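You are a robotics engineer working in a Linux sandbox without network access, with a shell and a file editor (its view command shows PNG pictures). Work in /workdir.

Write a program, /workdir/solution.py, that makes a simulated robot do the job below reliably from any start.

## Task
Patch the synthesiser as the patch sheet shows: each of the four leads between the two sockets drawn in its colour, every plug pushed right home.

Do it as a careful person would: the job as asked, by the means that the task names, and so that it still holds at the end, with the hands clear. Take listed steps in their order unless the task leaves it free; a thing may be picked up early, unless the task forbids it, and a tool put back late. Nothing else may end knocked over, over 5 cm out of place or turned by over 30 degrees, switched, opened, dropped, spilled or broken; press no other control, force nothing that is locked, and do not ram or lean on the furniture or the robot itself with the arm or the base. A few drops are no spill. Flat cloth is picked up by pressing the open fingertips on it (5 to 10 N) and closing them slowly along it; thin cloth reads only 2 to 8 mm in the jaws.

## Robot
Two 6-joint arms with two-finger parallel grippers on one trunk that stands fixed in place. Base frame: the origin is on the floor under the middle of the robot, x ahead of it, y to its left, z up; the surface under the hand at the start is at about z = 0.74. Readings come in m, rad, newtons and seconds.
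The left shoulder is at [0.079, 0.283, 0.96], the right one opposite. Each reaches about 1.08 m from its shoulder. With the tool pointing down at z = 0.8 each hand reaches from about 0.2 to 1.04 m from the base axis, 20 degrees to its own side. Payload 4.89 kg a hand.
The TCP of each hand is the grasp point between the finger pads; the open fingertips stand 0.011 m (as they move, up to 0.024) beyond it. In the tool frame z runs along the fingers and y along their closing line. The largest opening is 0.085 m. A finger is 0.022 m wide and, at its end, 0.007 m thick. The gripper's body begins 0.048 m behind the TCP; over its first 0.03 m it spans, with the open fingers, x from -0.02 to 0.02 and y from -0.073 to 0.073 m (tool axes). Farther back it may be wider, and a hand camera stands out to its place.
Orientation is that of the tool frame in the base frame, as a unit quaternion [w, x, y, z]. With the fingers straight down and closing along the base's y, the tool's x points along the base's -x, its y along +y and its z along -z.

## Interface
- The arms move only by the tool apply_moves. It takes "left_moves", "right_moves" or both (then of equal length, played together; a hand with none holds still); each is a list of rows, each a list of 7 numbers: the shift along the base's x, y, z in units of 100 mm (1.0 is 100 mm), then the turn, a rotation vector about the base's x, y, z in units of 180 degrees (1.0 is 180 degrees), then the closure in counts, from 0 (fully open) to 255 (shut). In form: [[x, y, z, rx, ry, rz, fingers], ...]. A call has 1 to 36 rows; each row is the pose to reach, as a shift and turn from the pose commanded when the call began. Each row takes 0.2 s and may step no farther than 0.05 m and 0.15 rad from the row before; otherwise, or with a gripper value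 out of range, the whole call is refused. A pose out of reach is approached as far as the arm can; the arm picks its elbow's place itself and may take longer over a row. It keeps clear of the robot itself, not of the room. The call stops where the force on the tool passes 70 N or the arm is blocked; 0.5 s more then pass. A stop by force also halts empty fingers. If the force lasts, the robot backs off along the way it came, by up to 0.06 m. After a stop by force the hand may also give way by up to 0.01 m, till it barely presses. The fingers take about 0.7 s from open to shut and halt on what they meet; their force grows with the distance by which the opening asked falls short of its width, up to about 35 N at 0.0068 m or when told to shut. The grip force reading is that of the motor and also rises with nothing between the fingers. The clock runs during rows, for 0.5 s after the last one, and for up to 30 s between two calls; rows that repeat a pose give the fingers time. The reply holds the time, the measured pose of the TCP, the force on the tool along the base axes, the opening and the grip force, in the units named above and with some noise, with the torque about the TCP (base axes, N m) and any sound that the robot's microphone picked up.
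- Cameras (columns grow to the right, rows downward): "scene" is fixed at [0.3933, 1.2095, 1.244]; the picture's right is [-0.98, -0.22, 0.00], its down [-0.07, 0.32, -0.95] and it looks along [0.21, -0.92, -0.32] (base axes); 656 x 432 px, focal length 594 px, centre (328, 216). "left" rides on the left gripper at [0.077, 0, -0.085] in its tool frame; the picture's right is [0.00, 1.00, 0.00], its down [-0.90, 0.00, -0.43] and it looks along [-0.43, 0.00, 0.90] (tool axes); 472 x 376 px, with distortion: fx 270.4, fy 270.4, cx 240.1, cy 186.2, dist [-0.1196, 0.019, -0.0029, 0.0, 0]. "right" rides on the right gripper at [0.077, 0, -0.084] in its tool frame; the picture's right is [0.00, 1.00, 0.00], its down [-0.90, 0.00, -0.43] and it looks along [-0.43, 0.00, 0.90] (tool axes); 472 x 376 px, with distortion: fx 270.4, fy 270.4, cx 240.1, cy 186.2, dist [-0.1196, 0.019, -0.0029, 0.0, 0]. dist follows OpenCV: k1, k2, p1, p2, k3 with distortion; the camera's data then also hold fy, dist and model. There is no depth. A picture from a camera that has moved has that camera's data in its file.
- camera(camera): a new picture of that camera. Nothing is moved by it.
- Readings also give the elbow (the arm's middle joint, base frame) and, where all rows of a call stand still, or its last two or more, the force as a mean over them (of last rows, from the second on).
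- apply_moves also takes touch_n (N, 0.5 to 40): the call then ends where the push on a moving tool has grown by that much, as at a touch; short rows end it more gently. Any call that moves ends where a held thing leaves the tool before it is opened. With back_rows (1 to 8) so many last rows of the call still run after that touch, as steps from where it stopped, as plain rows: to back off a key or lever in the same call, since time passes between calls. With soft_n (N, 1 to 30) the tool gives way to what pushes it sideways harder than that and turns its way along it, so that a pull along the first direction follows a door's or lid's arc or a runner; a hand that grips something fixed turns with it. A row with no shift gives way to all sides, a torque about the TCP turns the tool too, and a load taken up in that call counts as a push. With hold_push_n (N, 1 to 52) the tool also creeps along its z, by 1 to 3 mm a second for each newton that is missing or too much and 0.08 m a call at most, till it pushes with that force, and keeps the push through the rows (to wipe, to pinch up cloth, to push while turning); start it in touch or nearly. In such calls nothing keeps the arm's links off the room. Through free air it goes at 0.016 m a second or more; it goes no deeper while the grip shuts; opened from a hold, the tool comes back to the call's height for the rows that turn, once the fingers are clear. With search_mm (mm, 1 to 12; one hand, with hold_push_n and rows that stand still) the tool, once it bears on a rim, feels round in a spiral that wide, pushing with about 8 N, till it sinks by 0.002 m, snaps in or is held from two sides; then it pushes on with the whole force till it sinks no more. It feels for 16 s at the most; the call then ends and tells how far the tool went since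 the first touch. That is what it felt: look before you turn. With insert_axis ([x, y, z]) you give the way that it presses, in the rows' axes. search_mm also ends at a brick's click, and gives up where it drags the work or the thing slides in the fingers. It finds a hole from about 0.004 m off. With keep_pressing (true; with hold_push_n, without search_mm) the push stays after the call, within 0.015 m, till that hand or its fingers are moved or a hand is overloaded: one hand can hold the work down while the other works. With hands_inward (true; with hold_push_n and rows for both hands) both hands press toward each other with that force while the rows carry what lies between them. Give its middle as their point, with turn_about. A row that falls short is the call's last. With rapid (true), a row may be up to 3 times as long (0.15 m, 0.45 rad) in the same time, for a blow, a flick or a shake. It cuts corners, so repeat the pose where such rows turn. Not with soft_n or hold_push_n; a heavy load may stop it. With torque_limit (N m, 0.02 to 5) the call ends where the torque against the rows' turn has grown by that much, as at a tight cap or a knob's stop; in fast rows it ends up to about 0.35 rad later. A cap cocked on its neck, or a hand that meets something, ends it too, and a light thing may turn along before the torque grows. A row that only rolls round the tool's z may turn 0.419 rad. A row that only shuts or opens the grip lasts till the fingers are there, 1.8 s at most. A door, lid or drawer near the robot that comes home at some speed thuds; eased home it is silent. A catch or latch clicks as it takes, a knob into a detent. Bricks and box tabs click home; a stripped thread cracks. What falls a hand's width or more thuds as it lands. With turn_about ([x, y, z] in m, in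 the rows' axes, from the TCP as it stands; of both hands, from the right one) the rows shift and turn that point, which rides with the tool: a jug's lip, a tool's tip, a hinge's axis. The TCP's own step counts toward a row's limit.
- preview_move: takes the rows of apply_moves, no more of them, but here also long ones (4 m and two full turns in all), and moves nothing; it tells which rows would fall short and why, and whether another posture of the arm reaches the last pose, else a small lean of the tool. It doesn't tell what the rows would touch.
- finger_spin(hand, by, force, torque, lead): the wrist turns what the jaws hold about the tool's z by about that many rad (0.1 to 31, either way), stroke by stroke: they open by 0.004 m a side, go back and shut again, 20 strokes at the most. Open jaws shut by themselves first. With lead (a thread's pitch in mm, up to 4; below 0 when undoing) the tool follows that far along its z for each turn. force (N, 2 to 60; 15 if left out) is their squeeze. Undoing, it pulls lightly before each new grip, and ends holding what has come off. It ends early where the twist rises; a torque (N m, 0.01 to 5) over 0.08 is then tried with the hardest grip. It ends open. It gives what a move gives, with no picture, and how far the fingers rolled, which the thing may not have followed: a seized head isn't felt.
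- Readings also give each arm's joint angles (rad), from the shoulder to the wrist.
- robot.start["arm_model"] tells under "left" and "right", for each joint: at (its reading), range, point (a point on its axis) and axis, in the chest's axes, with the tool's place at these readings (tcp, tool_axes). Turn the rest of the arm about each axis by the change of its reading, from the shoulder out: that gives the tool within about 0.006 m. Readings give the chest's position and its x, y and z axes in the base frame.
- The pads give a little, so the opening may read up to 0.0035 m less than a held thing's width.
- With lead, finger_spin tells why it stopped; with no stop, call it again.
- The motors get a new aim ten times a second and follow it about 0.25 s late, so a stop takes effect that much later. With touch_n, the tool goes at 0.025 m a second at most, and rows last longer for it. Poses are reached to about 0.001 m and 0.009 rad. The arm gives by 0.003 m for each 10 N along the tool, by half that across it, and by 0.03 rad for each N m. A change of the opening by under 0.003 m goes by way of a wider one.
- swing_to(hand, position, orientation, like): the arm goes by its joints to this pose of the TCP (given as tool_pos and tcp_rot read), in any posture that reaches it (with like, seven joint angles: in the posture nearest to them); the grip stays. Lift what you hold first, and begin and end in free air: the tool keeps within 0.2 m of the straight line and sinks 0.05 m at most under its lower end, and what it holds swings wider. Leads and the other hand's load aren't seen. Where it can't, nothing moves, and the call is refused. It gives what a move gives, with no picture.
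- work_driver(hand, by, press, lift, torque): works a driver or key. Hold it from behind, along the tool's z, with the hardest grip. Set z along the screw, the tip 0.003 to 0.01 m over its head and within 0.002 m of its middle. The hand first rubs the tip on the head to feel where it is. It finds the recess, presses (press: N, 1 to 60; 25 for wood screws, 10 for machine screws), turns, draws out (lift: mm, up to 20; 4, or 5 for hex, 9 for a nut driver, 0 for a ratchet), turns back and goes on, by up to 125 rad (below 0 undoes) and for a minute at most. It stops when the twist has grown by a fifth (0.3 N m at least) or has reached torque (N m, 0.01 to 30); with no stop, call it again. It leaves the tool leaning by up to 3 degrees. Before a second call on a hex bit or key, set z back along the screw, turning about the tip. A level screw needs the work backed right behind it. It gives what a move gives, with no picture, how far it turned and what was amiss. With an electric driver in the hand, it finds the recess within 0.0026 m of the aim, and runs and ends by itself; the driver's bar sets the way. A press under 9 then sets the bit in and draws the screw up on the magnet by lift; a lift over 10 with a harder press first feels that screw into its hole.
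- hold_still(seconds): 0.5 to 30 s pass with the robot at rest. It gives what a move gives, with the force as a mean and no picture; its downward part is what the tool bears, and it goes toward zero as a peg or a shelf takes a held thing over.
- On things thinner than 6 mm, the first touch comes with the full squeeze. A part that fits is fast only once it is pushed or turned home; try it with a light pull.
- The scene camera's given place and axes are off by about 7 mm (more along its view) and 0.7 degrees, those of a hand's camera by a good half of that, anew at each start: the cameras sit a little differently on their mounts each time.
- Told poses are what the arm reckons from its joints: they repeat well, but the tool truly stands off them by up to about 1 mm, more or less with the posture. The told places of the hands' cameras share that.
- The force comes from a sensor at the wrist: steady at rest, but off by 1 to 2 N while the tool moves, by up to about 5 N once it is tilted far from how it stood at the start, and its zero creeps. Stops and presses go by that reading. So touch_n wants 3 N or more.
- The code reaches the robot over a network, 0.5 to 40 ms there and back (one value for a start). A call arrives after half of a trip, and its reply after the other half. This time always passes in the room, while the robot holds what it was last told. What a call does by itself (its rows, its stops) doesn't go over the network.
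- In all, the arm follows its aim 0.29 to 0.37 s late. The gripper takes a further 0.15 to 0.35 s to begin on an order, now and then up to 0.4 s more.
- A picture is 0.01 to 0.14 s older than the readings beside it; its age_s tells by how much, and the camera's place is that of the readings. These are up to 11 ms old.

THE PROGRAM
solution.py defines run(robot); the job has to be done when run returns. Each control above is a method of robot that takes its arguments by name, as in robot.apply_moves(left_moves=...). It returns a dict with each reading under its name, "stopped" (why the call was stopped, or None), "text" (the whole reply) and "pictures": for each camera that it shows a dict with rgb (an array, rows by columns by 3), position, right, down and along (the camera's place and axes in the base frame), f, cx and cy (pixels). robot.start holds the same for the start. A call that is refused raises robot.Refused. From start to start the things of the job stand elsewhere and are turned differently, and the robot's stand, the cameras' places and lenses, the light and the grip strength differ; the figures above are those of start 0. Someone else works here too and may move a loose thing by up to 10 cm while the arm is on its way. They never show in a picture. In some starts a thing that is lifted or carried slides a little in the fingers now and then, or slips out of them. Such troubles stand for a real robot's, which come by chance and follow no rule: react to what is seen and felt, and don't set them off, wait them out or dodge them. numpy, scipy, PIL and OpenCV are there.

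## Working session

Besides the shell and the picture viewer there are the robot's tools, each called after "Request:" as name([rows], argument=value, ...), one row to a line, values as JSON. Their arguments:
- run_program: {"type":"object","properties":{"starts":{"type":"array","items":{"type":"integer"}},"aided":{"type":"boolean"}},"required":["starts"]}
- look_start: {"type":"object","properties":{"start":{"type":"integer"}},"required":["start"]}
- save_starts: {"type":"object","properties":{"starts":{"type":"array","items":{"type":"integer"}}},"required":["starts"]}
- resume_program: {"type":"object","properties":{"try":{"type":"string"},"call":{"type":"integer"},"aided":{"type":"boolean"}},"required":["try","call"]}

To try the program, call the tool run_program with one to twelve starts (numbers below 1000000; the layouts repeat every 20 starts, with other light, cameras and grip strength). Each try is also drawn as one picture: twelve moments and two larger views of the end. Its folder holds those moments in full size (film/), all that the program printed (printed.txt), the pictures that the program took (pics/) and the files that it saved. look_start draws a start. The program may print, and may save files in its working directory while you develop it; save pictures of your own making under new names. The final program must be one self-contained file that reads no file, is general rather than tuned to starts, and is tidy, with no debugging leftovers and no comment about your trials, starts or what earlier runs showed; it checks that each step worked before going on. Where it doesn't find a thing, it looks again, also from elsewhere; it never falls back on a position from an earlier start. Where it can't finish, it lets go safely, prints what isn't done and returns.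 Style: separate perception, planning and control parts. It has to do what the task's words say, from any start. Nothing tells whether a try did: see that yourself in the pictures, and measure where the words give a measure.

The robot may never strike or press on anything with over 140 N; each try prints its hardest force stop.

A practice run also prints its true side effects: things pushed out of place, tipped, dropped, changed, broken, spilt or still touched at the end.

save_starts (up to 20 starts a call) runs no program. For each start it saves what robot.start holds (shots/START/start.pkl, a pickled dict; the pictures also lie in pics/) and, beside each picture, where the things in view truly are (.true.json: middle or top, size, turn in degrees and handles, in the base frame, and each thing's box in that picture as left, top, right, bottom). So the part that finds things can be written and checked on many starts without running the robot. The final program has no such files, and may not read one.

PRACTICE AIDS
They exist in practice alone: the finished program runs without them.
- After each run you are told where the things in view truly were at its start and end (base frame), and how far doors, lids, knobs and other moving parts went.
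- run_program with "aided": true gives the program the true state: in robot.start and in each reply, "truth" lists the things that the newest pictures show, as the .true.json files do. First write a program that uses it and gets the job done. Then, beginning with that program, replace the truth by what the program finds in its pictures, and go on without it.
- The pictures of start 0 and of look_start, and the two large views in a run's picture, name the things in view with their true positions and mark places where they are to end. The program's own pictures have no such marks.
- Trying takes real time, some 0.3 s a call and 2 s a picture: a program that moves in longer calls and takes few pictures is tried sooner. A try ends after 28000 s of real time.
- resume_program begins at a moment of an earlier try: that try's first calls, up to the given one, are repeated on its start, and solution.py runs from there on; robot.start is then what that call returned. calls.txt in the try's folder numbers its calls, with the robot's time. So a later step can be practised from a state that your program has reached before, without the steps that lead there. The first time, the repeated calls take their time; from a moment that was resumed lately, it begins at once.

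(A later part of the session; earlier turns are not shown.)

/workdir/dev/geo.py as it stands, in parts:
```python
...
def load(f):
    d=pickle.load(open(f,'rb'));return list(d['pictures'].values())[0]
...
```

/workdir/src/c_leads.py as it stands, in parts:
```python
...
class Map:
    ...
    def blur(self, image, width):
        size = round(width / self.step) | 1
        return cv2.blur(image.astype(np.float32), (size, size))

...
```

Request:
run_program(starts=[512,513,514,515,516,517,518,519,7324,48138,90847,615914])

```text
start 512: the program ran to its end; ended at 653 s after 330 calls; force stops 0; side effects: none; picture: runs/013_start512/film.png
truly, at the start (base frame, m): blue patch lead middle [0.624, 0.299, 0.743]; blue jack plug middle [0.731, 0.308, 0.747], turned 80.0 degrees; blue jack plug middle [0.722, 0.254, 0.747], turned 80.0 degrees; yellow patch lead middle [0.632, 0.097, 0.743]; yellow jack plug middle [0.713, 0.168, 0.747], turned 117.0 degrees; yellow jack plug middle [0.737, 0.12, 0.747], turned 117.0 degrees; green patch lead middle [0.631, -0.046, 0.743]; green jack plug middle [0.718, 0.016, 0.747], turned 111.0 degrees; green jack plug middle [0.738, -0.034, 0.747], turned 113.0 degrees; red patch lead middle [0.568, -0.138, 0.743]; red jack plug middle [0.646, -0.062, 0.747], turned 122.0 degrees; red jack plug middle [0.674, -0.117, 0.747], turned 115.0 degrees; synthesiser gain knob middle [0.877, -0.066, 0.822], turned to 135.0 degrees (shut 0.0, open 270.0); synthesiser decay knob middle [0.879, -0.009, 0.822], turned to 135.0 degrees (shut 0.0, open 270.0); synthesiser rate knob middle [0.889, 0.257, 0.822], turned to 135.0 degrees (shut 0.0, open 270.0); synthesiser tune knob middle [0.887, 0.2, 0.822],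 turned to 135.0 degrees (shut 0.0, open 270.0)
truly, at the end (base frame, m): blue patch lead middle [0.705, -0.004, 0.758]; blue jack plug middle [0.808, 0.032, 0.774], turned 88.0 degrees; blue jack plug middle [0.805, -0.044, 0.774], turned 88.0 degrees; yellow patch lead middle [0.722, 0.167, 0.756]; yellow jack plug middle [0.816, 0.259, 0.774], turned 88.0 degrees; yellow jack plug middle [0.809, 0.07, 0.774], turned 88.0 degrees; green patch lead middle [0.703, -0.041, 0.758]; green jack plug middle [0.806, -0.006, 0.774], turned 88.0 degrees; green jack plug middle [0.804, -0.082, 0.774], turned 88.0 degrees; red patch lead middle [0.71, 0.151, 0.758]; red jack plug middle [0.813, 0.184, 0.774], turned 88.0 degrees; red jack plug middle [0.811, 0.108, 0.774], turned 88.0 degrees
truly, parts that move: synthesiser gain knob turns from 0 (shut) to 270 (open) degrees: 135 at the start, 135 to 135 on the way, 135 at the end; synthesiser decay knob turns from 0 (shut) to 270 (open) degrees: 135 at the start, 135 to 135 on the way, 135 at the end; synthesiser rate knob turns from 0 (shut) to 270 (open) degrees: 135 at the start, 135 to 135 on the way, 135 at the end; synthesiser tune knob turns from 0 (shut) to 270 (open) degrees: 135 at the start, 135 to 135 on the way, 135 at the end; synthesiser peak knob turns from 0 (shut) to 270 (open) degrees: 135 at the start, 135 to 135 on the way, 135 at the end; synthesiser cutoff knob turns from 0 (shut) to 270 (open) degrees: 135 at the start, 135 to 135 on the way, 135 at the end; synthesiser shape knob turns from 0 (shut) to 270 (open) degrees: 135 at the start, 135 to 135 on the way, 135 at the end
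All four leads are patched and pushed home.

start 513: the program ran to its end; ended at 757 s after 356 calls; force stops 0; side effects: none; picture: runs/013_start513/film.png
truly, at the start (base frame, m): blue patch lead middle [0.581, 0.27, 0.743]; blue jack plug middle [0.684, 0.24, 0.747], turned 59.0 degrees; blue jack plug middle [0.656, 0.194, 0.747], turned 59.0 degrees; yellow patch lead middle [0.505, 0.03, 0.743]; yellow jack plug middle [0.594, 0.091, 0.747], turned 110.0 degrees; yellow jack plug middle [0.612, 0.04, 0.747], turned 110.0 degrees; green patch lead middle [0.532, -0.063, 0.743]; green jack plug middle [0.635, -0.031, 0.747], turned 93.0 degrees; green jack plug middle [0.637, -0.085, 0.747], turned 93.0 degrees; red patch lead middle [0.486, -0.185, 0.743]; red jack plug middle [0.587, -0.148, 0.747], turned 96.0 degrees; red jack plug middle [0.592, -0.202, 0.747], turned 96.0 degrees; synthesiser gain knob middle [0.776, -0.179, 0.822], turned to 135.0 degrees (shut 0.0, open 270.0); synthesiser decay knob middle [0.776, -0.122, 0.822], turned to 135.0 degrees (shut 0.0, open 270.0); synthesiser peak knob middle [0.776, -0.072, 0.822], turned to 135.0 degrees (shut 0.0, open 270.0); synthesiser cutoff knob middle [0.777, -0.019, 0.822], turned to 135.0 degrees (shut 0.0, open 270.0)
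truly, at the end (base frame, m): blue patch lead middle [0.602, -0.121, 0.757]; blue jack plug middle [0.704, -0.083, 0.774], turned 90.0 degrees; blue jack plug middle [0.703, -0.159, 0.774], turned 90.0 degrees; yellow patch lead middle [0.613, 0.05, 0.756]; yellow jack plug middle [0.705, 0.145, 0.774], turned 90.0 degrees; yellow jack plug middle [0.704, -0.045, 0.774], turned 89.0 degrees; green patch lead middle [0.601, -0.159, 0.758]; green jack plug middle [0.703, -0.121, 0.774], turned 90.0 degrees; green jack plug middle [0.703, -0.197, 0.774], turned 90.0 degrees; red patch lead middle [0.603, 0.034, 0.757]; red jack plug middle [0.705, 0.069, 0.774], turned 90.0 degrees; red jack plug middle [0.704, -0.007, 0.774], turned 90.0 degrees
truly, parts that move: synthesiser gain knob turns from 0 (shut) to 270 (open) degrees: 135 at the start, 135 to 135 on the way, 135 at the end; synthesiser decay knob turns from 0 (shut) to 270 (open) degrees: 135 at the start, 135 to 135 on the way, 135 at the end; synthesiser peak knob turns from 0 (shut) to 270 (open) degrees: 135 at the start, 135 to 135 on the way, 135 at the end; synthesiser cutoff knob turns from 0 (shut) to 270 (open) degrees: 135 at the start, 135 to 135 on the way, 135 at the end; synthesiser rate knob turns from 0 (shut) to 270 (open) degrees: 135 at the start, 135 to 135 on the way, 135 at the end; synthesiser tune knob turns from 0 (shut) to 270 (open) degrees: 135 at the start, 135 to 135 on the way, 135 at the end; synthesiser shape knob turns from 0 (shut) to 270 (open) degrees: 135 at the start, 135 to 135 on the way, 135 at the end
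All four leads are patched and pushed home.

start 514: the program ran to its end; ended at 746 s after 355 calls; force stops 0; side effects: none; picture: runs/013_start514/film.png
truly, at the start (base frame, m): blue patch lead middle [0.575, 0.316, 0.743]; blue jack plug middle [0.678, 0.286, 0.747], turned 59.0 degrees; blue jack plug middle [0.65, 0.239, 0.747], turned 59.0 degrees; yellow patch lead middle [0.58, 0.164, 0.743]; yellow jack plug middle [0.686, 0.185, 0.747], turned 87.0 degrees; yellow jack plug middle [0.683, 0.131, 0.747], turned 87.0 degrees; green patch lead middle [0.574, 0.074, 0.743]; green jack plug middle [0.68, 0.057, 0.747], turned 67.0 degrees; green jack plug middle [0.658, 0.008, 0.747], turned 67.0 degrees; red patch lead middle [0.549, -0.107, 0.743]; red jack plug middle [0.645, -0.059, 0.747], turned 102.0 degrees; red jack plug middle [0.657, -0.111, 0.747], turned 102.0 degrees; synthesiser gain knob middle [0.816, -0.064, 0.822], turned to 135.0 degrees (shut 0.0, open 270.0); synthesiser decay knob middle [0.819, -0.007, 0.822], turned to 135.0 degrees (shut 0.0, open 270.0); synthesiser peak knob middle [0.822, 0.042, 0.822], turned to 135.0 degrees (shut 0.0, open 270.0); synthesiser cutoff knob middle [0.824, 0.095, 0.822], turned to 135.0 degrees (shut 0.0, open 270.0)
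truly, at the end (base frame, m): blue patch lead middle [0.645, 0.001, 0.758]; blue jack plug middle [0.749, 0.035, 0.774], turned 87.0 degrees; blue jack plug middle [0.745, -0.041, 0.774], turned 87.0 degrees; yellow patch lead middle [0.665, 0.171, 0.756]; yellow jack plug middle [0.76, 0.262, 0.774], turned 87.0 degrees; yellow jack plug middle [0.751, 0.073, 0.774], turned 87.0 degrees; green patch lead middle [0.642, -0.036, 0.758]; green jack plug middle [0.747, -0.003, 0.774], turned 87.0 degrees; green jack plug middle [0.743, -0.079, 0.774], turned 87.0 degrees; red patch lead middle [0.653, 0.157, 0.757]; red jack plug middle [0.757, 0.186, 0.774], turned 87.0 degrees; red jack plug middle [0.753, 0.11, 0.774], turned 87.0 degrees
truly, parts that move: synthesiser gain knob turns from 0 (shut) to 270 (open) degrees: 135 at the start, 135 to 135 on the way, 135 at the end; synthesiser decay knob turns from 0 (shut) to 270 (open) degrees: 135 at the start, 135 to 135 on the way, 135 at the end; synthesiser peak knob turns from 0 (shut) to 270 (open) degrees: 135 at the start, 135 to 135 on the way, 135 at the end; synthesiser cutoff knob turns from 0 (shut) to 270 (open) degrees: 135 at the start, 135 to 135 on the way, 135 at the end; synthesiser rate knob turns from 0 (shut) to 270 (open) degrees: 135 at the start, 135 to 135 on the way, 135 at the end; synthesiser tune knob turns from 0 (shut) to 270 (open) degrees: 135 at the start, 135 to 135 on the way, 135 at the end; synthesiser shape knob turns from 0 (shut) to 270 (open) degrees: 135 at the start, 135 to 135 on the way, 135 at the end
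All four leads are patched and pushed home.

start 515: the program ran to its end; ended at 48 s after 28 calls; force stops 0; side effects: none; picture: runs/013_start515/film.png
truly, at the start (base frame, m): blue patch lead middle [0.49, 0.222, 0.743]; blue jack plug middle [0.595, 0.248, 0.747], turned 89.0 degrees; blue jack plug middle [0.594, 0.194, 0.747], turned 89.0 degrees; yellow patch lead middle [0.495, 0.048, 0.743]; yellow jack plug middle [0.593, 0.089, 0.747], turned 100.0 degrees; yellow jack plug middle [0.602, 0.037, 0.747], turned 97.0 degrees; green patch lead middle [0.488, -0.024, 0.745]; green jack plug middle [0.593, -0.018, 0.747], turned 81.0 degrees; green jack plug middle [0.588, -0.065, 0.747], turned 80.0 degrees; red patch lead middle [0.46, -0.129, 0.743]; red jack plug middle [0.565, -0.11, 0.747], turned 86.0 degrees; red jack plug middle [0.562, -0.163, 0.747], turned 86.0 degrees; synthesiser gain knob middle [0.772, -0.111, 0.822], turned to 135.0 degrees (shut 0.0, open 270.0); synthesiser decay knob middle [0.771, -0.054, 0.822], turned to 135.0 degrees (shut 0.0, open 270.0); synthesiser rate knob middle [0.764, 0.212, 0.822], turned to 135.0 degrees (shut 0.0, open 270.0); synthesiser tune knob middle [0.766, 0.155, 0.822], turned to 135.0 degrees (shut 0.0, open 270.0)
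truly, at the end (base frame, m): blue patch lead middle [0.49, 0.222, 0.743]; blue jack plug middle [0.595, 0.248, 0.747], turned 89.0 degrees; blue jack plug middle [0.594, 0.194, 0.747], turned 89.0 degrees; yellow patch lead middle [0.495, 0.048, 0.743]; yellow jack plug middle [0.593, 0.089, 0.747], turned 100.0 degrees; yellow jack plug middle [0.602, 0.037, 0.747], turned 97.0 degrees; green patch lead middle [0.488, -0.024, 0.745]; green jack plug middle [0.593, -0.018, 0.747], turned 81.0 degrees; green jack plug middle [0.588, -0.065, 0.747], turned 80.0 degrees; red patch lead middle [0.46, -0.129, 0.743]; red jack plug middle [0.565, -0.11, 0.747], turned 86.0 degrees; red jack plug middle [0.562, -0.163, 0.747], turned 86.0 degrees
truly, parts that move: synthesiser gain knob turns from 0 (shut) to 270 (open) degrees: 135 at the start, 135 to 135 on the way, 135 at the end; synthesiser decay knob turns from 0 (shut) to 270 (open) degrees: 135 at the start, 135 to 135 on the way, 135 at the end; synthesiser rate knob turns from 0 (shut) to 270 (open) degrees: 135 at the start, 135 to 135 on the way, 135 at the end; synthesiser tune knob turns from 0 (shut) to 270 (open) degrees: 135 at the start, 135 to 135 on the way, 135 at the end; synthesiser shape knob turns from 0 (shut) to 270 (open) degrees: 135 at the start, 135 to 135 on the way, 135 at the end; synthesiser cutoff knob turns from 0 (shut) to 270 (open) degrees: 135 at the start, 135 to 135 on the way, 135 at the end; synthesiser peak knob turns from 0 (shut) to 270 (open) degrees: 135 at the start, 135 to 135 on the way, 135 at the end
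Giving up: the patch sheet could not be read.
Not done: no lead is patched.

start 516: the program ran to its end; ended at 677 s after 334 calls; force stops 0; side effects: none; picture: runs/013_start516/film.png
truly, at the start (base frame, m): blue patch lead middle [0.491, 0.256, 0.743]; blue jack plug middle [0.593, 0.224, 0.747], turned 58.0 degrees; blue jack plug middle [0.565, 0.178, 0.747], turned 58.0 degrees; yellow patch lead middle [0.557, 0.034, 0.743]; yellow jack plug middle [0.651, 0.085, 0.747], turned 104.0 degrees; yellow jack plug middle [0.664, 0.033, 0.747], turned 104.0 degrees; green patch lead middle [0.493, -0.051, 0.743]; green jack plug middle [0.608, -0.033, 0.747], turned 85.0 degrees; green jack plug middle [0.583, -0.097, 0.747], turned 85.0 degrees; red patch lead middle [0.53, -0.131, 0.745]; red jack plug middle [0.635, -0.151, 0.747], turned 65.0 degrees; red jack plug middle [0.614, -0.199, 0.747], turned 65.0 degrees; synthesiser rate knob middle [0.784, 0.191, 0.822], turned to 135.0 degrees (shut 0.0, open 270.0); synthesiser tune knob middle [0.784, 0.134, 0.822], turned to 135.0 degrees (shut 0.0, open 270.0); synthesiser shape knob middle [0.784, 0.077, 0.822], turned to 135.0 degrees (shut 0.0, open 270.0); synthesiser gain knob middle [0.786, -0.132, 0.822], turned to 135.0 degrees (shut 0.0, open 270.0)
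truly, at the end (base frame, m): blue patch lead middle [0.611, -0.078, 0.758]; blue jack plug middle [0.713, -0.037, 0.774], turned 90.0 degrees; blue jack plug middle [0.713, -0.113, 0.774], turned 90.0 degrees; yellow patch lead middle [0.621, 0.094, 0.756]; yellow jack plug middle [0.711, 0.191, 0.774], turned 91.0 degrees; yellow jack plug middle [0.712, 0.001, 0.774], turned 90.0 degrees; green patch lead middle [0.611, -0.113, 0.758]; green jack plug middle [0.713, -0.075, 0.774], turned 90.0 degrees; green jack plug middle [0.714, -0.151, 0.774], turned 90.0 degrees; red patch lead middle [0.61, 0.076, 0.758]; red jack plug middle [0.712, 0.115, 0.774], turned 90.0 degrees; red jack plug middle [0.712, 0.039, 0.774], turned 90.0 degrees
truly, parts that move: synthesiser rate knob turns from 0 (shut) to 270 (open) degrees: 135 at the start, 135 to 135 on the way, 135 at the end; synthesiser tune knob turns from 0 (shut) to 270 (open) degrees: 135 at the start, 135 to 135 on the way, 135 at the end; synthesiser shape knob turns from 0 (shut) to 270 (open) degrees: 135 at the start, 135 to 135 on the way, 135 at the end; synthesiser gain knob turns from 0 (shut) to 270 (open) degrees: 135 at the start, 135 to 135 on the way, 135 at the end; synthesiser cutoff knob turns from 0 (shut) to 270 (open) degrees: 135 at the start, 135 to 135 on the way, 135 at the end; synthesiser peak knob turns from 0 (shut) to 270 (open) degrees: 135 at the start, 135 to 135 on the way, 135 at the end; synthesiser decay knob turns from 0 (shut) to 270 (open) degrees: 135 at the start, 135 to 135 on the way, 135 at the end
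All four leads are patched and pushed home.

start 517: the program ran to its end; ended at 808 s after 380 calls; force stops 0; side effects: none; picture: runs/013_start517/film.png
truly, at the start (base frame, m): blue patch lead middle [0.516, 0.223, 0.743]; blue jack plug middle [0.622, 0.235, 0.747], turned 82.0 degrees; blue jack plug middle [0.615, 0.182, 0.747], turned 83.0 degrees; yellow patch lead middle [0.506, 0.057, 0.745]; yellow jack plug middle [0.6, 0.123, 0.747], turned 115.0 degrees; yellow jack plug middle [0.607, 0.065, 0.747], turned 111.0 degrees; green patch lead middle [0.531, 0.003, 0.743]; green jack plug middle [0.638, 0.008, 0.747], turned 79.0 degrees; green jack plug middle [0.627, -0.045, 0.747], turned 77.0 degrees; red patch lead middle [0.506, -0.144, 0.743]; red jack plug middle [0.611, -0.121, 0.747], turned 88.0 degrees; red jack plug middle [0.609, -0.174, 0.747], turned 88.0 degrees; synthesiser gain knob middle [0.765, -0.168, 0.822], turned to 135.0 degrees (shut 0.0, open 270.0); synthesiser decay knob middle [0.768, -0.112, 0.822], turned to 135.0 degrees (shut 0.0, open 270.0); synthesiser rate knob middle [0.784, 0.154, 0.822], turned to 135.0 degrees (shut 0.0, open 270.0); synthesiser tune knob middle [0.781, 0.097, 0.822], turned to 135.0 degrees (shut 0.0, open 270.0)
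truly, at the end (base frame, m): blue patch lead middle [0.594, -0.103, 0.758]; blue jack plug middle [0.698, -0.069, 0.774], turned 87.0 degrees; blue jack plug middle [0.694, -0.145, 0.774], turned 87.0 degrees; yellow patch lead middle [0.615, 0.07, 0.756]; yellow jack plug middle [0.711, 0.158, 0.774], turned 87.0 degrees; yellow jack plug middle [0.699, -0.031, 0.774], turned 86.0 degrees; green patch lead middle [0.591, -0.14, 0.758]; green jack plug middle [0.695, -0.107, 0.774], turned 87.0 degrees; green jack plug middle [0.691, -0.183, 0.774], turned 87.0 degrees; red patch lead middle [0.604, 0.052, 0.757]; red jack plug middle [0.707, 0.082, 0.774], turned 87.0 degrees; red jack plug middle [0.703, 0.006, 0.774], turned 87.0 degrees
truly, parts that move: synthesiser gain knob turns from 0 (shut) to 270 (open) degrees: 135 at the start, 135 to 135 on the way, 135 at the end; synthesiser decay knob turns from 0 (shut) to 270 (open) degrees: 135 at the start, 135 to 135 on the way, 135 at the end; synthesiser rate knob turns from 0 (shut) to 270 (open) degrees: 135 at the start, 135 to 135 on the way, 135 at the end; synthesiser tune knob turns from 0 (shut) to 270 (open) degrees: 135 at the start, 135 to 135 on the way, 135 at the end; synthesiser shape knob turns from 0 (shut) to 270 (open) degrees: 135 at the start, 135 to 135 on the way, 135 at the end; synthesiser cutoff knob turns from 0 (shut) to 270 (open) degrees: 135 at the start, 135 to 135 on the way, 135 at the end; synthesiser peak knob turns from 0 (shut) to 270 (open) degrees: 135 at the start, 135 to 135 on the way, 135 at the end
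All four leads are patched and pushed home.

start 518: the program ran to its end; ended at 729 s after 352 calls; force stops 0; side effects: none; picture: runs/013_start518/film.png
truly, at the start (base frame, m): blue patch lead middle [0.549, 0.184, 0.743]; blue jack plug middle [0.647, 0.227, 0.747], turned 99.0 degrees; blue jack plug middle [0.656, 0.174, 0.747], turned 99.0 degrees; yellow patch lead middle [0.503, 0.085, 0.743]; yellow jack plug middle [0.604, 0.12, 0.747], turned 96.0 degrees; yellow jack plug middle [0.609, 0.066, 0.747], turned 93.0 degrees; green patch lead middle [0.544, 0.002, 0.743]; green jack plug middle [0.652, 0.0, 0.747], turned 75.0 degrees; green jack plug middle [0.635, -0.051, 0.747], turned 74.0 degrees; red patch lead middle [0.535, -0.173, 0.743]; red jack plug middle [0.636, -0.137, 0.747], turned 95.0 degrees; red jack plug middle [0.641, -0.191, 0.747], turned 95.0 degrees; synthesiser gain knob middle [0.777, -0.159, 0.822], turned to 135.0 degrees (shut 0.0, open 270.0); synthesiser decay knob middle [0.779, -0.102, 0.822], turned to 135.0 degrees (shut 0.0, open 270.0); synthesiser peak knob middle [0.781, -0.052, 0.822], turned to 135.0 degrees (shut 0.0, open 270.0); synthesiser cutoff knob middle [0.783, 0.001, 0.822], turned to 135.0 degrees (shut 0.0, open 270.0)
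truly, at the end (base frame, m): blue patch lead middle [0.605, -0.097, 0.758]; blue jack plug middle [0.708, -0.061, 0.774], turned 88.0 degrees; blue jack plug middle [0.705, -0.137, 0.774], turned 88.0 degrees; yellow patch lead middle [0.622, 0.075, 0.757]; yellow jack plug middle [0.716, 0.167, 0.774], turned 88.0 degrees; yellow jack plug middle [0.709, -0.023, 0.774], turned 88.0 degrees; green patch lead middle [0.603, -0.133, 0.758]; green jack plug middle [0.707, -0.099, 0.774], turned 88.0 degrees; green jack plug middle [0.704, -0.175, 0.774], turned 88.0 degrees; red patch lead middle [0.611, 0.058, 0.757]; red jack plug middle [0.713, 0.091, 0.774], turned 88.0 degrees; red jack plug middle [0.711, 0.015, 0.774], turned 88.0 degrees
truly, parts that move: synthesiser gain knob turns from 0 (shut) to 270 (open) degrees: 135 at the start, 135 to 135 on the way, 135 at the end; synthesiser decay knob turns from 0 (shut) to 270 (open) degrees: 135 at the start, 135 to 135 on the way, 135 at the end; synthesiser peak knob turns from 0 (shut) to 270 (open) degrees: 135 at the start, 135 to 135 on the way, 135 at the end; synthesiser cutoff knob turns from 0 (shut) to 270 (open) degrees: 135 at the start, 135 to 135 on the way, 135 at the end; synthesiser rate knob turns from 0 (shut) to 270 (open) degrees: 135 at the start, 135 to 135 on the way, 135 at the end; synthesiser tune knob turns from 0 (shut) to 270 (open) degrees: 135 at the start, 135 to 135 on the way, 135 at the end; synthesiser shape knob turns from 0 (shut) to 270 (open) degrees: 135 at the start, 135 to 135 on the way, 135 at the end
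All four leads are patched and pushed home.

start 519: the program ran to its end; ended at 811 s after 383 calls; force stops 0; side effects: none; picture: runs/013_start519/film.png
truly, at the start (base frame, m): blue patch lead middle [0.579, 0.147, 0.743]; blue jack plug middle [0.678, 0.108, 0.747], turned 54.0 degrees; blue jack plug middle [0.647, 0.064, 0.747], turned 54.0 degrees; yellow patch lead middle [0.547, 0.014, 0.743]; yellow jack plug middle [0.653, 0.001, 0.747], turned 69.0 degrees; yellow jack plug middle [0.634, -0.049, 0.747], turned 69.0 degrees; green patch lead middle [0.592, -0.136, 0.743]; green jack plug middle [0.695, -0.105, 0.747], turned 93.0 degrees; green jack plug middle [0.697, -0.158, 0.747], turned 93.0 degrees; red patch lead middle [0.553, -0.254, 0.743]; red jack plug middle [0.654, -0.216, 0.747], turned 96.0 degrees; red jack plug middle [0.66, -0.27, 0.747], turned 96.0 degrees; synthesiser gain knob middle [0.837, -0.204, 0.822], turned to 135.0 degrees (shut 0.0, open 270.0); synthesiser rate knob middle [0.821, 0.119, 0.822], turned to 135.0 degrees (shut 0.0, open 270.0); synthesiser tune knob middle [0.823, 0.062, 0.822], turned to 135.0 degrees (shut 0.0, open 270.0); synthesiser decay knob middle [0.834, -0.147, 0.822], turned to 135.0 degrees (shut 0.0, open 270.0)
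truly, at the end (base frame, m): blue patch lead middle [0.66, -0.156, 0.758]; blue jack plug middle [0.76, -0.112, 0.774], turned 93.0 degrees; blue jack plug middle [0.764, -0.188, 0.774], turned 93.0 degrees; yellow patch lead middle [0.662, 0.014, 0.756]; yellow jack plug middle [0.748, 0.115, 0.774], turned 93.0 degrees; yellow jack plug middle [0.758, -0.074, 0.774], turned 93.0 degrees; green patch lead middle [0.662, -0.194, 0.758]; green jack plug middle [0.762, -0.15, 0.774], turned 93.0 degrees; green jack plug middle [0.766, -0.226, 0.774], turned 93.0 degrees; red patch lead middle [0.652, -0.003, 0.757]; red jack plug middle [0.752, 0.039, 0.774], turned 93.0 degrees; red jack plug middle [0.756, -0.036, 0.774], turned 93.0 degrees
truly, parts that move: synthesiser gain knob turns from 0 (shut) to 270 (open) degrees: 135 at the start, 135 to 135 on the way, 135 at the end; synthesiser rate knob turns from 0 (shut) to 270 (open) degrees: 135 at the start, 135 to 135 on the way, 135 at the end; synthesiser tune knob turns from 0 (shut) to 270 (open) degrees: 135 at the start, 135 to 135 on the way, 135 at the end; synthesiser decay knob turns from 0 (shut) to 270 (open) degrees: 135 at the start, 135 to 135 on the way, 135 at the end; synthesiser shape knob turns from 0 (shut) to 270 (open) degrees: 135 at the start, 135 to 135 on the way, 135 at the end; synthesiser cutoff knob turns from 0 (shut) to 270 (open) degrees: 135 at the start, 135 to 135 on the way, 135 at the end; synthesiser peak knob turns from 0 (shut) to 270 (open) degrees: 135 at the start, 135 to 135 on the way, 135 at the end
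All four leads are patched and pushed home.

start 7324: the program ran to its end; ended at 744 s after 353 calls; force stops 0; side effects: none; picture: runs/013_start7324/film.png
truly, at the start (base frame, m): blue patch lead middle [0.557, 0.295, 0.743]; blue jack plug middle [0.663, 0.28, 0.747], turned 68.0 degrees; blue jack plug middle [0.643, 0.23, 0.747], turned 68.0 degrees; yellow patch lead middle [0.573, 0.124, 0.743]; yellow jack plug middle [0.676, 0.153, 0.747], turned 92.0 degrees; yellow jack plug middle [0.677, 0.099, 0.747], turned 92.0 degrees; green patch lead middle [0.543, -0.019, 0.743]; green jack plug middle [0.635, 0.035, 0.747], turned 106.0 degrees; green jack plug middle [0.65, -0.016, 0.747], turned 106.0 degrees; red patch lead middle [0.521, -0.117, 0.743]; red jack plug middle [0.621, -0.078, 0.747], turned 97.0 degrees; red jack plug middle [0.627, -0.132, 0.747], turned 97.0 degrees; synthesiser gain knob middle [0.826, -0.095, 0.822], turned to 135.0 degrees (shut 0.0, open 270.0); synthesiser decay knob middle [0.825, -0.038, 0.822], turned to 135.0 degrees (shut 0.0, open 270.0); synthesiser peak knob middle [0.823, 0.012, 0.822], turned to 135.0 degrees (shut 0.0, open 270.0); synthesiser rate knob middle [0.817, 0.228, 0.822], turned to 135.0 degrees (shut 0.0, open 270.0)
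truly, at the end (base frame, m): blue patch lead middle [0.651, -0.043, 0.758]; blue jack plug middle [0.751, -0.002, 0.774], turned 92.0 degrees; blue jack plug middle [0.753, -0.078, 0.774], turned 92.0 degrees; yellow patch lead middle [0.655, 0.129, 0.762]; yellow jack plug middle [0.745, 0.226, 0.774], turned 92.0 degrees; yellow jack plug middle [0.75, 0.036, 0.774], turned 92.0 degrees; green patch lead middle [0.651, -0.081, 0.758]; green jack plug middle [0.752, -0.04, 0.774], turned 92.0 degrees; green jack plug middle [0.754, -0.116, 0.774], turned 92.0 degrees; red patch lead middle [0.646, 0.108, 0.757]; red jack plug middle [0.747, 0.15, 0.774], turned 92.0 degrees; red jack plug middle [0.749, 0.074, 0.774], turned 92.0 degrees
truly, parts that move: synthesiser gain knob turns from 0 (shut) to 270 (open) degrees: 135 at the start, 135 to 135 on the way, 135 at the end; synthesiser decay knob turns from 0 (shut) to 270 (open) degrees: 135 at the start, 135 to 135 on the way, 135 at the end; synthesiser peak knob turns from 0 (shut) to 270 (open) degrees: 135 at the start, 135 to 135 on the way, 135 at the end; synthesiser rate knob turns from 0 (shut) to 270 (open) degrees: 135 at the start, 135 to 135 on the way, 135 at the end; synthesiser tune knob turns from 0 (shut) to 270 (open) degrees: 135 at the start, 135 to 135 on the way, 135 at the end; synthesiser shape knob turns from 0 (shut) to 270 (open) degrees: 135 at the start, 135 to 135 on the way, 135 at the end; synthesiser cutoff knob turns from 0 (shut) to 270 (open) degrees: 135 at the start, 135 to 135 on the way, 135 at the end
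All four leads are patched and pushed home.

start 48138: the program ran to its end; ended at 724 s after 355 calls; force stops 0; side effects: none; picture: runs/013_start48138/film.png
truly, at the start (base frame, m): blue patch lead middle [0.549, 0.184, 0.743]; blue jack plug middle [0.647, 0.227, 0.747], turned 99.0 degrees; blue jack plug middle [0.656, 0.174, 0.747], turned 99.0 degrees; yellow patch lead middle [0.503, 0.085, 0.743]; yellow jack plug middle [0.604, 0.12, 0.747], turned 96.0 degrees; yellow jack plug middle [0.609, 0.066, 0.747], turned 93.0 degrees; green patch lead middle [0.544, 0.002, 0.743]; green jack plug middle [0.652, 0.0, 0.747], turned 75.0 degrees; green jack plug middle [0.635, -0.051, 0.747], turned 74.0 degrees; red patch lead middle [0.535, -0.173, 0.743]; red jack plug middle [0.636, -0.137, 0.747], turned 95.0 degrees; red jack plug middle [0.641, -0.191, 0.747], turned 95.0 degrees; synthesiser rate knob middle [0.789, 0.164, 0.822], turned to 135.0 degrees (shut 0.0, open 270.0); synthesiser tune knob middle [0.787, 0.107, 0.822], turned to 135.0 degrees (shut 0.0, open 270.0); synthesiser shape knob middle [0.785, 0.05, 0.822], turned to 135.0 degrees (shut 0.0, open 270.0); synthesiser gain knob middle [0.777, -0.159, 0.822], turned to 135.0 degrees (shut 0.0, open 270.0)
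truly, at the end (base frame, m): blue patch lead middle [0.605, -0.097, 0.758]; blue jack plug middle [0.708, -0.061, 0.774], turned 88.0 degrees; blue jack plug middle [0.705, -0.137, 0.774], turned 88.0 degrees; yellow patch lead middle [0.622, 0.075, 0.757]; yellow jack plug middle [0.716, 0.167, 0.774], turned 88.0 degrees; yellow jack plug middle [0.709, -0.023, 0.774], turned 88.0 degrees; green patch lead middle [0.603, -0.134, 0.758]; green jack plug middle [0.706, -0.099, 0.774], turned 88.0 degrees; green jack plug middle [0.704, -0.175, 0.774], turned 88.0 degrees; red patch lead middle [0.611, 0.059, 0.757]; red jack plug middle [0.713, 0.091, 0.774], turned 88.0 degrees; red jack plug middle [0.711, 0.015, 0.774], turned 88.0 degrees
truly, parts that move: synthesiser rate knob turns from 0 (shut) to 270 (open) degrees: 135 at the start, 135 to 135 on the way, 135 at the end; synthesiser tune knob turns from 0 (shut) to 270 (open) degrees: 135 at the start, 135 to 135 on the way, 135 at the end; synthesiser shape knob turns from 0 (shut) to 270 (open) degrees: 135 at the start, 135 to 135 on the way, 135 at the end; synthesiser gain knob turns from 0 (shut) to 270 (open) degrees: 135 at the start, 135 to 135 on the way, 135 at the end; synthesiser cutoff knob turns from 0 (shut) to 270 (open) degrees: 135 at the start, 135 to 135 on the way, 135 at the end; synthesiser peak knob turns from 0 (shut) to 270 (open) degrees: 135 at the start, 135 to 135 on the way, 135 at the end; synthesiser decay knob turns from 0 (shut) to 270 (open) degrees: 135 at the start, 135 to 135 on the way, 135 at the end
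All four leads are patched and pushed home.

start 90847: the program ran to its end; ended at 511 s after 263 calls; force stops 0; side effects: none; picture: runs/013_start90847/film.png
truly, at the start (base frame, m): blue patch lead middle [0.657, 0.382, 0.743]; blue jack plug middle [0.763, 0.402, 0.747], turned 87.0 degrees; blue jack plug middle [0.759, 0.348, 0.747], turned 87.0 degrees; yellow patch lead middle [0.554, 0.186, 0.743]; yellow jack plug middle [0.655, 0.223, 0.747], turned 96.0 degrees; yellow jack plug middle [0.66, 0.169, 0.747], turned 96.0 degrees; green patch lead middle [0.59, 0.105, 0.743]; green jack plug middle [0.697, 0.119, 0.747], turned 83.0 degrees; green jack plug middle [0.69, 0.066, 0.747], turned 83.0 degrees; red patch lead middle [0.568, -0.058, 0.743]; red jack plug middle [0.674, -0.039, 0.747], turned 85.0 degrees; red jack plug middle [0.67, -0.093, 0.747], turned 86.0 degrees; synthesiser rate knob middle [0.817, 0.275, 0.822], turned to 135.0 degrees (shut 0.0, open 270.0); synthesiser tune knob middle [0.819, 0.218, 0.822], turned to 135.0 degrees (shut 0.0, open 270.0); synthesiser gain knob middle [0.828, -0.048, 0.822], turned to 135.0 degrees (shut 0.0, open 270.0); synthesiser shape knob middle [0.821, 0.161, 0.822], turned to 135.0 degrees (shut 0.0, open 270.0)
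truly, at the end (base frame, m): blue patch lead middle [0.657, 0.382, 0.743]; blue jack plug middle [0.763, 0.402, 0.747], turned 87.0 degrees; blue jack plug middle [0.759, 0.348, 0.747], turned 87.0 degrees; yellow patch lead middle [0.657, 0.175, 0.757]; yellow jack plug middle [0.745, 0.272, 0.774], turned 92.0 degrees; yellow jack plug middle [0.751, 0.083, 0.774], turned 91.0 degrees; green patch lead middle [0.652, -0.035, 0.761]; green jack plug middle [0.753, 0.007, 0.774], turned 92.0 degrees; green jack plug middle [0.756, -0.069, 0.774], turned 92.0 degrees; red patch lead middle [0.647, 0.154, 0.758]; red jack plug middle [0.747, 0.196, 0.774], turned 92.0 degrees; red jack plug middle [0.75, 0.121, 0.774], turned 92.0 degrees
truly, parts that move: synthesiser rate knob turns from 0 (shut) to 270 (open) degrees: 135 at the start, 135 to 135 on the way, 135 at the end; synthesiser tune knob turns from 0 (shut) to 270 (open) degrees: 135 at the start, 135 to 135 on the way, 135 at the end; synthesiser gain knob turns from 0 (shut) to 270 (open) degrees: 135 at the start, 135 to 135 on the way, 135 at the end; synthesiser shape knob turns from 0 (shut) to 270 (open) degrees: 135 at the start, 135 to 135 on the way, 135 at the end; synthesiser cutoff knob turns from 0 (shut) to 270 (open) degrees: 135 at the start, 135 to 135 on the way, 135 at the end; synthesiser decay knob turns from 0 (shut) to 270 (open) degrees: 135 at the start, 135 to 135 on the way, 135 at the end; synthesiser peak knob turns from 0 (shut) to 270 (open) degrees: 135 at the start, 135 to 135 on the way, 135 at the end
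Not done: no blue plug seen in socket 7; no blue plug seen in socket 9.

start 615914: the program ran to its end; ended at 1205 s after 614 calls; force stops 0; side effects: none; picture: runs/013_start615914/film.png
truly, at the start (base frame, m): blue patch lead middle [0.575, 0.316, 0.743]; blue jack plug middle [0.678, 0.286, 0.747], turned 59.0 degrees; blue jack plug middle [0.65, 0.239, 0.747], turned 59.0 degrees; yellow patch lead middle [0.58, 0.164, 0.743]; yellow jack plug middle [0.686, 0.185, 0.747], turned 87.0 degrees; yellow jack plug middle [0.683, 0.131, 0.747], turned 87.0 degrees; green patch lead middle [0.574, 0.074, 0.743]; green jack plug middle [0.68, 0.057, 0.747], turned 67.0 degrees; green jack plug middle [0.658, 0.008, 0.747], turned 67.0 degrees; red patch lead middle [0.549, -0.107, 0.743]; red jack plug middle [0.645, -0.059, 0.747], turned 102.0 degrees; red jack plug middle [0.657, -0.111, 0.747], turned 102.0 degrees; synthesiser gain knob middle [0.816, -0.064, 0.822], turned to 135.0 degrees (shut 0.0, open 270.0); synthesiser rate knob middle [0.833, 0.258, 0.822], turned to 135.0 degrees (shut 0.0, open 270.0); synthesiser tune knob middle [0.83, 0.202, 0.822], turned to 135.0 degrees (shut 0.0, open 270.0); synthesiser decay knob middle [0.819, -0.007, 0.822], turned to 135.0 degrees (shut 0.0, open 270.0)
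truly, at the end (base frame, m): blue patch lead middle [0.645, 0.001, 0.757]; blue jack plug middle [0.749, 0.035, 0.774], turned 87.0 degrees; blue jack plug middle [0.745, -0.041, 0.774], turned 87.0 degrees; yellow patch lead middle [0.664, 0.17, 0.757]; yellow jack plug middle [0.76, 0.262, 0.774], turned 87.0 degrees; yellow jack plug middle [0.751, 0.073, 0.774], turned 87.0 degrees; green patch lead middle [0.643, -0.036, 0.758]; green jack plug middle [0.747, -0.003, 0.774], turned 87.0 degrees; green jack plug middle [0.743, -0.079, 0.774], turned 87.0 degrees; red patch lead middle [0.653, 0.156, 0.757]; red jack plug middle [0.757, 0.186, 0.774], turned 87.0 degrees; red jack plug middle [0.753, 0.11, 0.774], turned 87.0 degrees
truly, parts that move: synthesiser gain knob turns from 0 (shut) to 270 (open) degrees: 135 at the start, 135 to 135 on the way, 135 at the end; synthesiser rate knob turns from 0 (shut) to 270 (open) degrees: 135 at the start, 135 to 135 on the way, 135 at the end; synthesiser tune knob turns from 0 (shut) to 270 (open) degrees: 135 at the start, 135 to 135 on the way, 135 at the end; synthesiser decay knob turns from 0 (shut) to 270 (open) degrees: 135 at the start, 135 to 135 on the way, 135 at the end; synthesiser shape knob turns from 0 (shut) to 270 (open) degrees: 135 at the start, 135 to 135 on the way, 135 at the end; synthesiser cutoff knob turns from 0 (shut) to 270 (open) degrees: 135 at the start, 135 to 135 on the way, 135 at the end; synthesiser peak knob turns from 0 (shut) to 270 (open) degrees: 135 at the start, 135 to 135 on the way, 135 at the end
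Trying again: the yellow plug sits badly in the fingers.
Trying again: the yellow plug sits badly in the fingers.
Trying again: the yellow plug sits badly in the fingers.
All four leads are patched and pushed home.
```

```bash
cd /workdir && ls runs/013_start515/pics | head -40 | tr '\n' ' ' && python - <<'E'
import glob,cv2,numpy as np
def F(d):return sorted((f for f in glob.glob('runs/'+d+'/pics/*.png') if '/000_' not in f),key=lambda f:int(f.split('/')[-1].split('_')[0]))
a=F('013_start515');b=F('013_start90847')
T=[cv2.imread(f) for f in [a[8],a[9],a[11],b[-4],b[-3],b[-6]]]
cv2.imwrite('tmp/a.png',np.vstack([np.hstack(T[i:i+3]) for i in range(0,6,3)]))
E
```

```text
000_left.json 000_left.png 000_right.json 000_right.png 000_scene.json 000_scene.png 004_left.json 004_left.png 006_left.json 006_left.png 009_left.json 009_left.png 011_left.json 011_left.png 016_right.json 016_right.png 019_right.json 019_right.png 021_right.json 021_right.png 024_right.json 024_right.png 026_right.json 026_right.png 028_right.json 028_right.png 031_right.json 031_right.png 033_right.json 033_right.png 
```

View /workdir/tmp/a.png

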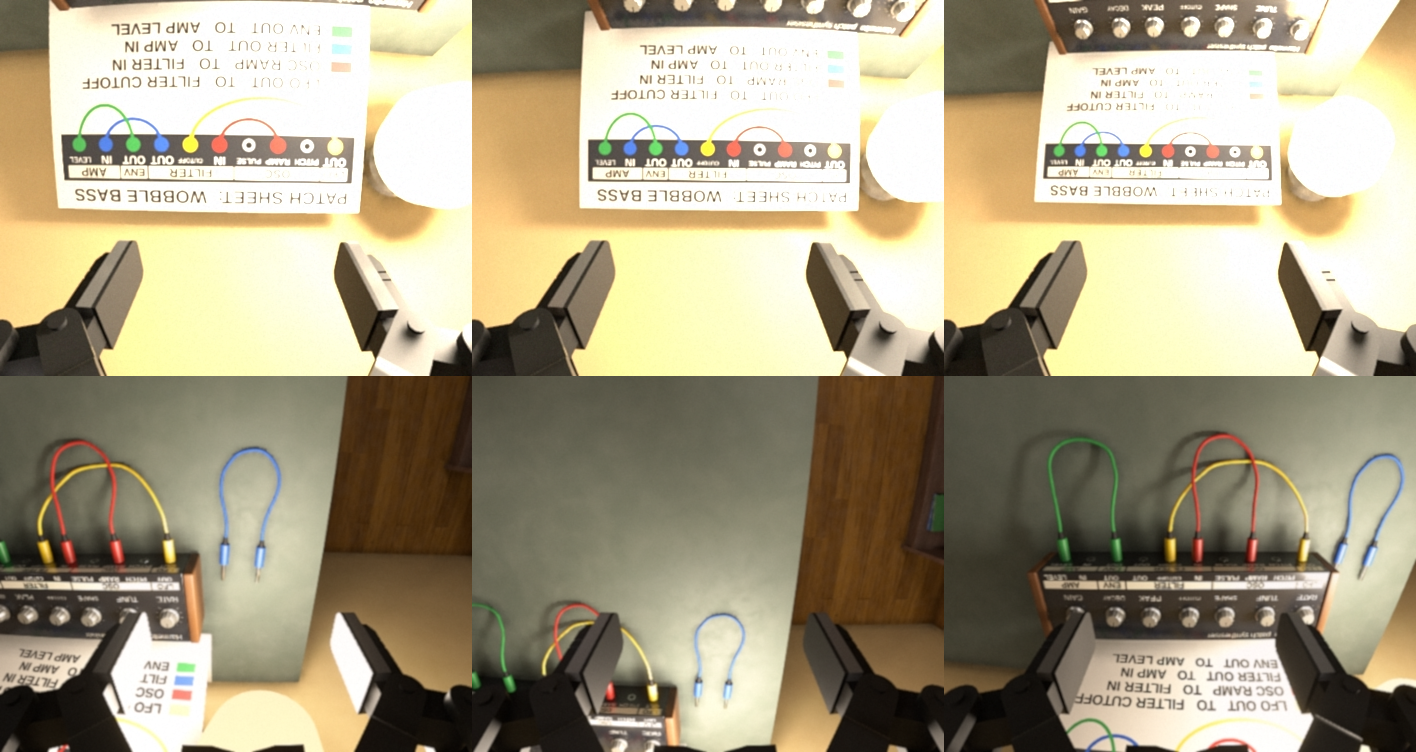

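```bash
cd /workdir && cat runs/013_start515/pics/026_right.json | tr -d ' \n' | cut -c1-700; echo; cat dev/replay.py | head -40; grep -n camera runs/013_start615914/calls.txt | wc -l; python - <<'E'
import glob,cv2,numpy as np,json
def F(d):return sorted((f for f in glob.glob('runs/'+d+'/pics/*.png') if '/000_' not in f),key=lambda f:int(f.split('/')[-1].split('_')[0]))
T=[]
for f in F('013_start615914'):
    j=json.load(open(f[:-3]+'json'))
    if j['position'][2]<.9:T.append(cv2.imread(f)[120:330,170:310])
T=T[:20];T+=[T[0]*0]*(-len(T)%10)
cv2.imwrite('tmp/a.png',np.vstack([np.hstack(T[i:i+10]) for i in range(0,len(T),10)]))
E
```

```text
{"position":[0.5711,0.0361,1.0576],"right":[-0.0233,0.9997,-0.0056],"down":[0.1593,0.0092,0.9872],"along":[0.987,0.0221,-0.1595],"f":270.4,"cx":240.1,"cy":186.2,"fy":270.4,"dist":[-0.1196,0.019,-0.0029,0.0,0],"model":"radial","age_s":0.112}

import sys,pickle,glob,cv2,os
for run in sys.argv[1:]:
    os.chdir('/workdir');src=open(run+'/solution.py').read().split('# ---- development shim')[0]+open('dev/shim.py').read()
    open('tmp/rp.py','w').write(src);sys.path.insert(0,'/workdir/tmp');sys.modules.pop('rp',None);import rp
    L=pickle.load(open(run+'/log.pkl','rb'));fs=iter(sorted(os.path.abspath(f) for f in glob.glob(run+'/pics/*.png') if '/000_' not in f));it=iter(L[1:])
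    class R:
        Refused=KeyError;start=L[0][2]
        def apply_moves(s,**k): e=next(it);assert e[0]=='move';return e[2]
        def camera(s,camera):
            e=next(it);assert e[0]=='pic';return dict(pictures={camera:dict(e[2]['cam'],rgb=cv2.imread(next(fs))[...,::-1])},truth=e[2]['truth'])
    os.chdir(run);rp.run(R())
132
```

View /workdir/tmp/a.png

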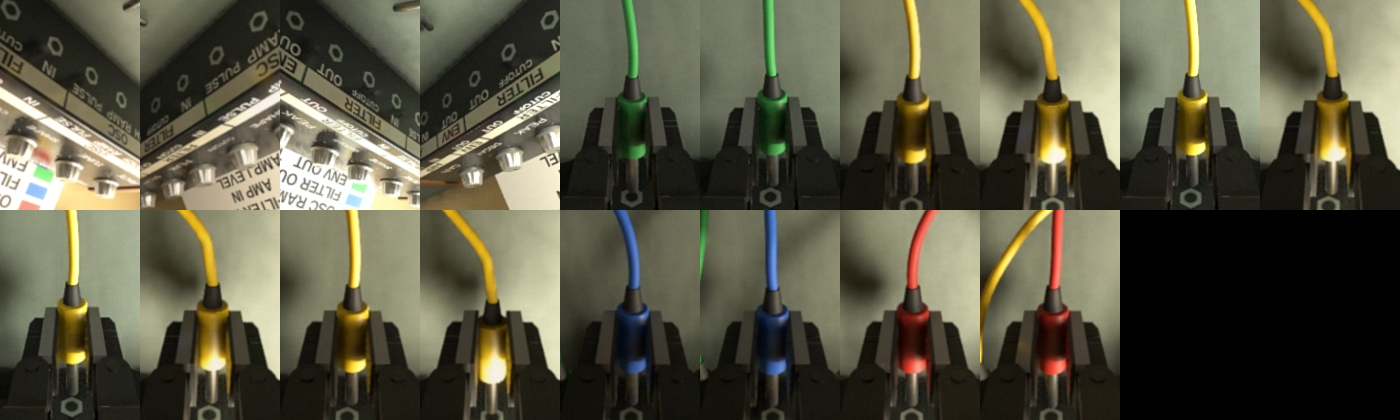

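Request:
save_starts(starts=[2000,2001,2002,2003,2004,2005,2006,2007,2008,2009,2010,2011,2012,2013,2014,2015,2016,2017,2018,2019])

```text
shots/2000: start.pkl, pics/000_scene.true.json, pics/000_right.true.json, pics/000_left.true.json
shots/2001: start.pkl, pics/000_scene.true.json, pics/000_right.true.json, pics/000_left.true.json
shots/2002: start.pkl, pics/000_scene.true.json, pics/000_right.true.json, pics/000_left.true.json
shots/2003: start.pkl, pics/000_scene.true.json, pics/000_right.true.json, pics/000_left.true.json
shots/2004: start.pkl, pics/000_scene.true.json, pics/000_right.true.json, pics/000_left.true.json
shots/2005: start.pkl, pics/000_scene.true.json, pics/000_right.true.json, pics/000_left.true.json
shots/2006: start.pkl, pics/000_scene.true.json, pics/000_right.true.json, pics/000_left.true.json
shots/2007: start.pkl, pics/000_scene.true.json, pics/000_right.true.json, pics/000_left.true.json
shots/2008: start.pkl, pics/000_scene.true.json, pics/000_right.true.json, pics/000_left.true.json
shots/2009: start.pkl, pics/000_scene.true.json, pics/000_right.true.json, pics/000_left.true.json
shots/2010: start.pkl, pics/000_scene.true.json, pics/000_right.true.json, pics/000_left.true.json
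shots/2011: start.pkl, pics/000_scene.true.json, pics/000_right.true.json, pics/000_left.true.json
shots/2012: start.pkl, pics/000_scene.true.json, pics/000_right.true.json, pics/000_left.true.json
shots/2013: start.pkl, pics/000_scene.true.json, pics/000_right.true.json, pics/000_left.true.json
shots/2014: start.pkl, pics/000_scene.true.json, pics/000_right.true.json, pics/000_left.true.json
shots/2015: start.pkl, pics/000_scene.true.json, pics/000_right.true.json, pics/000_left.true.json
shots/2016: start.pkl, pics/000_scene.true.json, pics/000_right.true.json, pics/000_left.true.json
shots/2017: start.pkl, pics/000_scene.true.json, pics/000_right.true.json, pics/000_left.true.json
shots/2018: start.pkl, pics/000_scene.true.json, pics/000_right.true.json, pics/000_left.true.json
shots/2019: start.pkl, pics/000_scene.true.json, pics/000_right.true.json, pics/000_left.true.json
```

```bash
cd /workdir && cat > tmp/expo.py <<'E'
import glob,cv2,numpy as np,re,sys
D={}
for d in glob.glob('/workdir/shots/*')+glob.glob('/workdir/runs/0[01][0-9]_*'):
    if '011_' in d:continue
    n=int(re.findall(r'\d+',d)[-1])
    I=[cv2.imread(d+'/pics/000_%s.png'%s) for s in('left','right')]
    if I[0] is None or I[1] is None:continue
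    v=[]
    for im in I:
        t=im[20:110,160:310].reshape(-1,3).astype(float);m=np.median(t,0)[::-1]
        g=cv2.cvtColor(im,cv2.COLOR_BGR2GRAY).astype(np.float32)
        noise=np.median(np.abs(g-cv2.blur(g,(5,5)))[20:110,160:310])
        a=cv2.GaussianBlur(g,(0,0),.7);b=cv2.GaussianBlur(g,(0,0),2.5)
        G=lambda x:np.percentile(np.hypot(*np.gradient(x)),99.7)
        v.append([m[1],m[0]/m[1],m[2]/m[1],noise,G(a)/G(b)])
    D[n]=np.array(v)
N=np.array(sorted(D));V=np.array([D[n] for n in N])
for l in range(20):
    k=N%20==l;V[k,:,0]/=np.median(V[k,:,0],0)
np.set_printoptions(precision=2,suppress=True)
print(len(N))
for i,name in enumerate(['gain','r/g','b/g','noise','sharp']):
    x=V[:,:,i];o=np.argsort(x.ravel())
    f=lambda o:' '.join('%d%s:%.2f'%(N[j//2],'LR'[j%2],x.ravel()[j]) for j in o)
    print(name,'LOW',f(o[:6]),'| HIGH',f(o[::-1][:10 if i==0 else 5]))
for n in(515,90847,615914,64):print(n,V[N==n].ravel())
E
python tmp/expo.py
```

```text
107
gain LOW 9L:0.65 2001L:0.74 506L:0.74 18L:0.75 2014L:0.75 21R:0.76 | HIGH 71L:1.72 55L:1.62 515R:1.55 2012L:1.42 27L:1.39 32L:1.38 3L:1.38 23L:1.36 519L:1.34 24L:1.33
r/g LOW 2016L:0.89 508R:0.90 39L:0.92 38R:0.92 28R:0.93 509L:0.93 | HIGH 78L:1.15 26R:1.09 45R:1.08 31R:1.07 23R:1.07
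b/g LOW 23R:0.77 26R:0.78 502R:0.79 507L:0.79 3R:0.79 2R:0.79 | HIGH 2016L:0.94 2008L:0.93 28R:0.93 78R:0.92 18R:0.91
noise LOW 8R:0.44 23R:0.44 26R:0.44 506R:0.44 512R:0.44 2010L:0.44 | HIGH 55L:1.80 207L:1.72 36R:1.68 49L:1.64 505R:1.64
sharp LOW 62R:1.83 64R:1.85 508R:1.86 53L:1.87 8R:1.89 2004L:1.89 | HIGH 506L:2.86 308R:2.85 505R:2.69 11L:2.68 2001R:2.67
515 [1.   1.   0.83 0.72 2.41 1.55 1.02 0.82 1.   2.28]
90847 [1.3  1.01 0.85 0.6  1.98 0.96 1.01 0.81 0.6  2.15]
615914 [1.07 0.99 0.79 0.64 2.15 1.12 0.97 0.83 0.84 2.12]
64 [1.12 0.98 0.84 1.44 2.18 1.23 1.05 0.82 1.   1.85]
```

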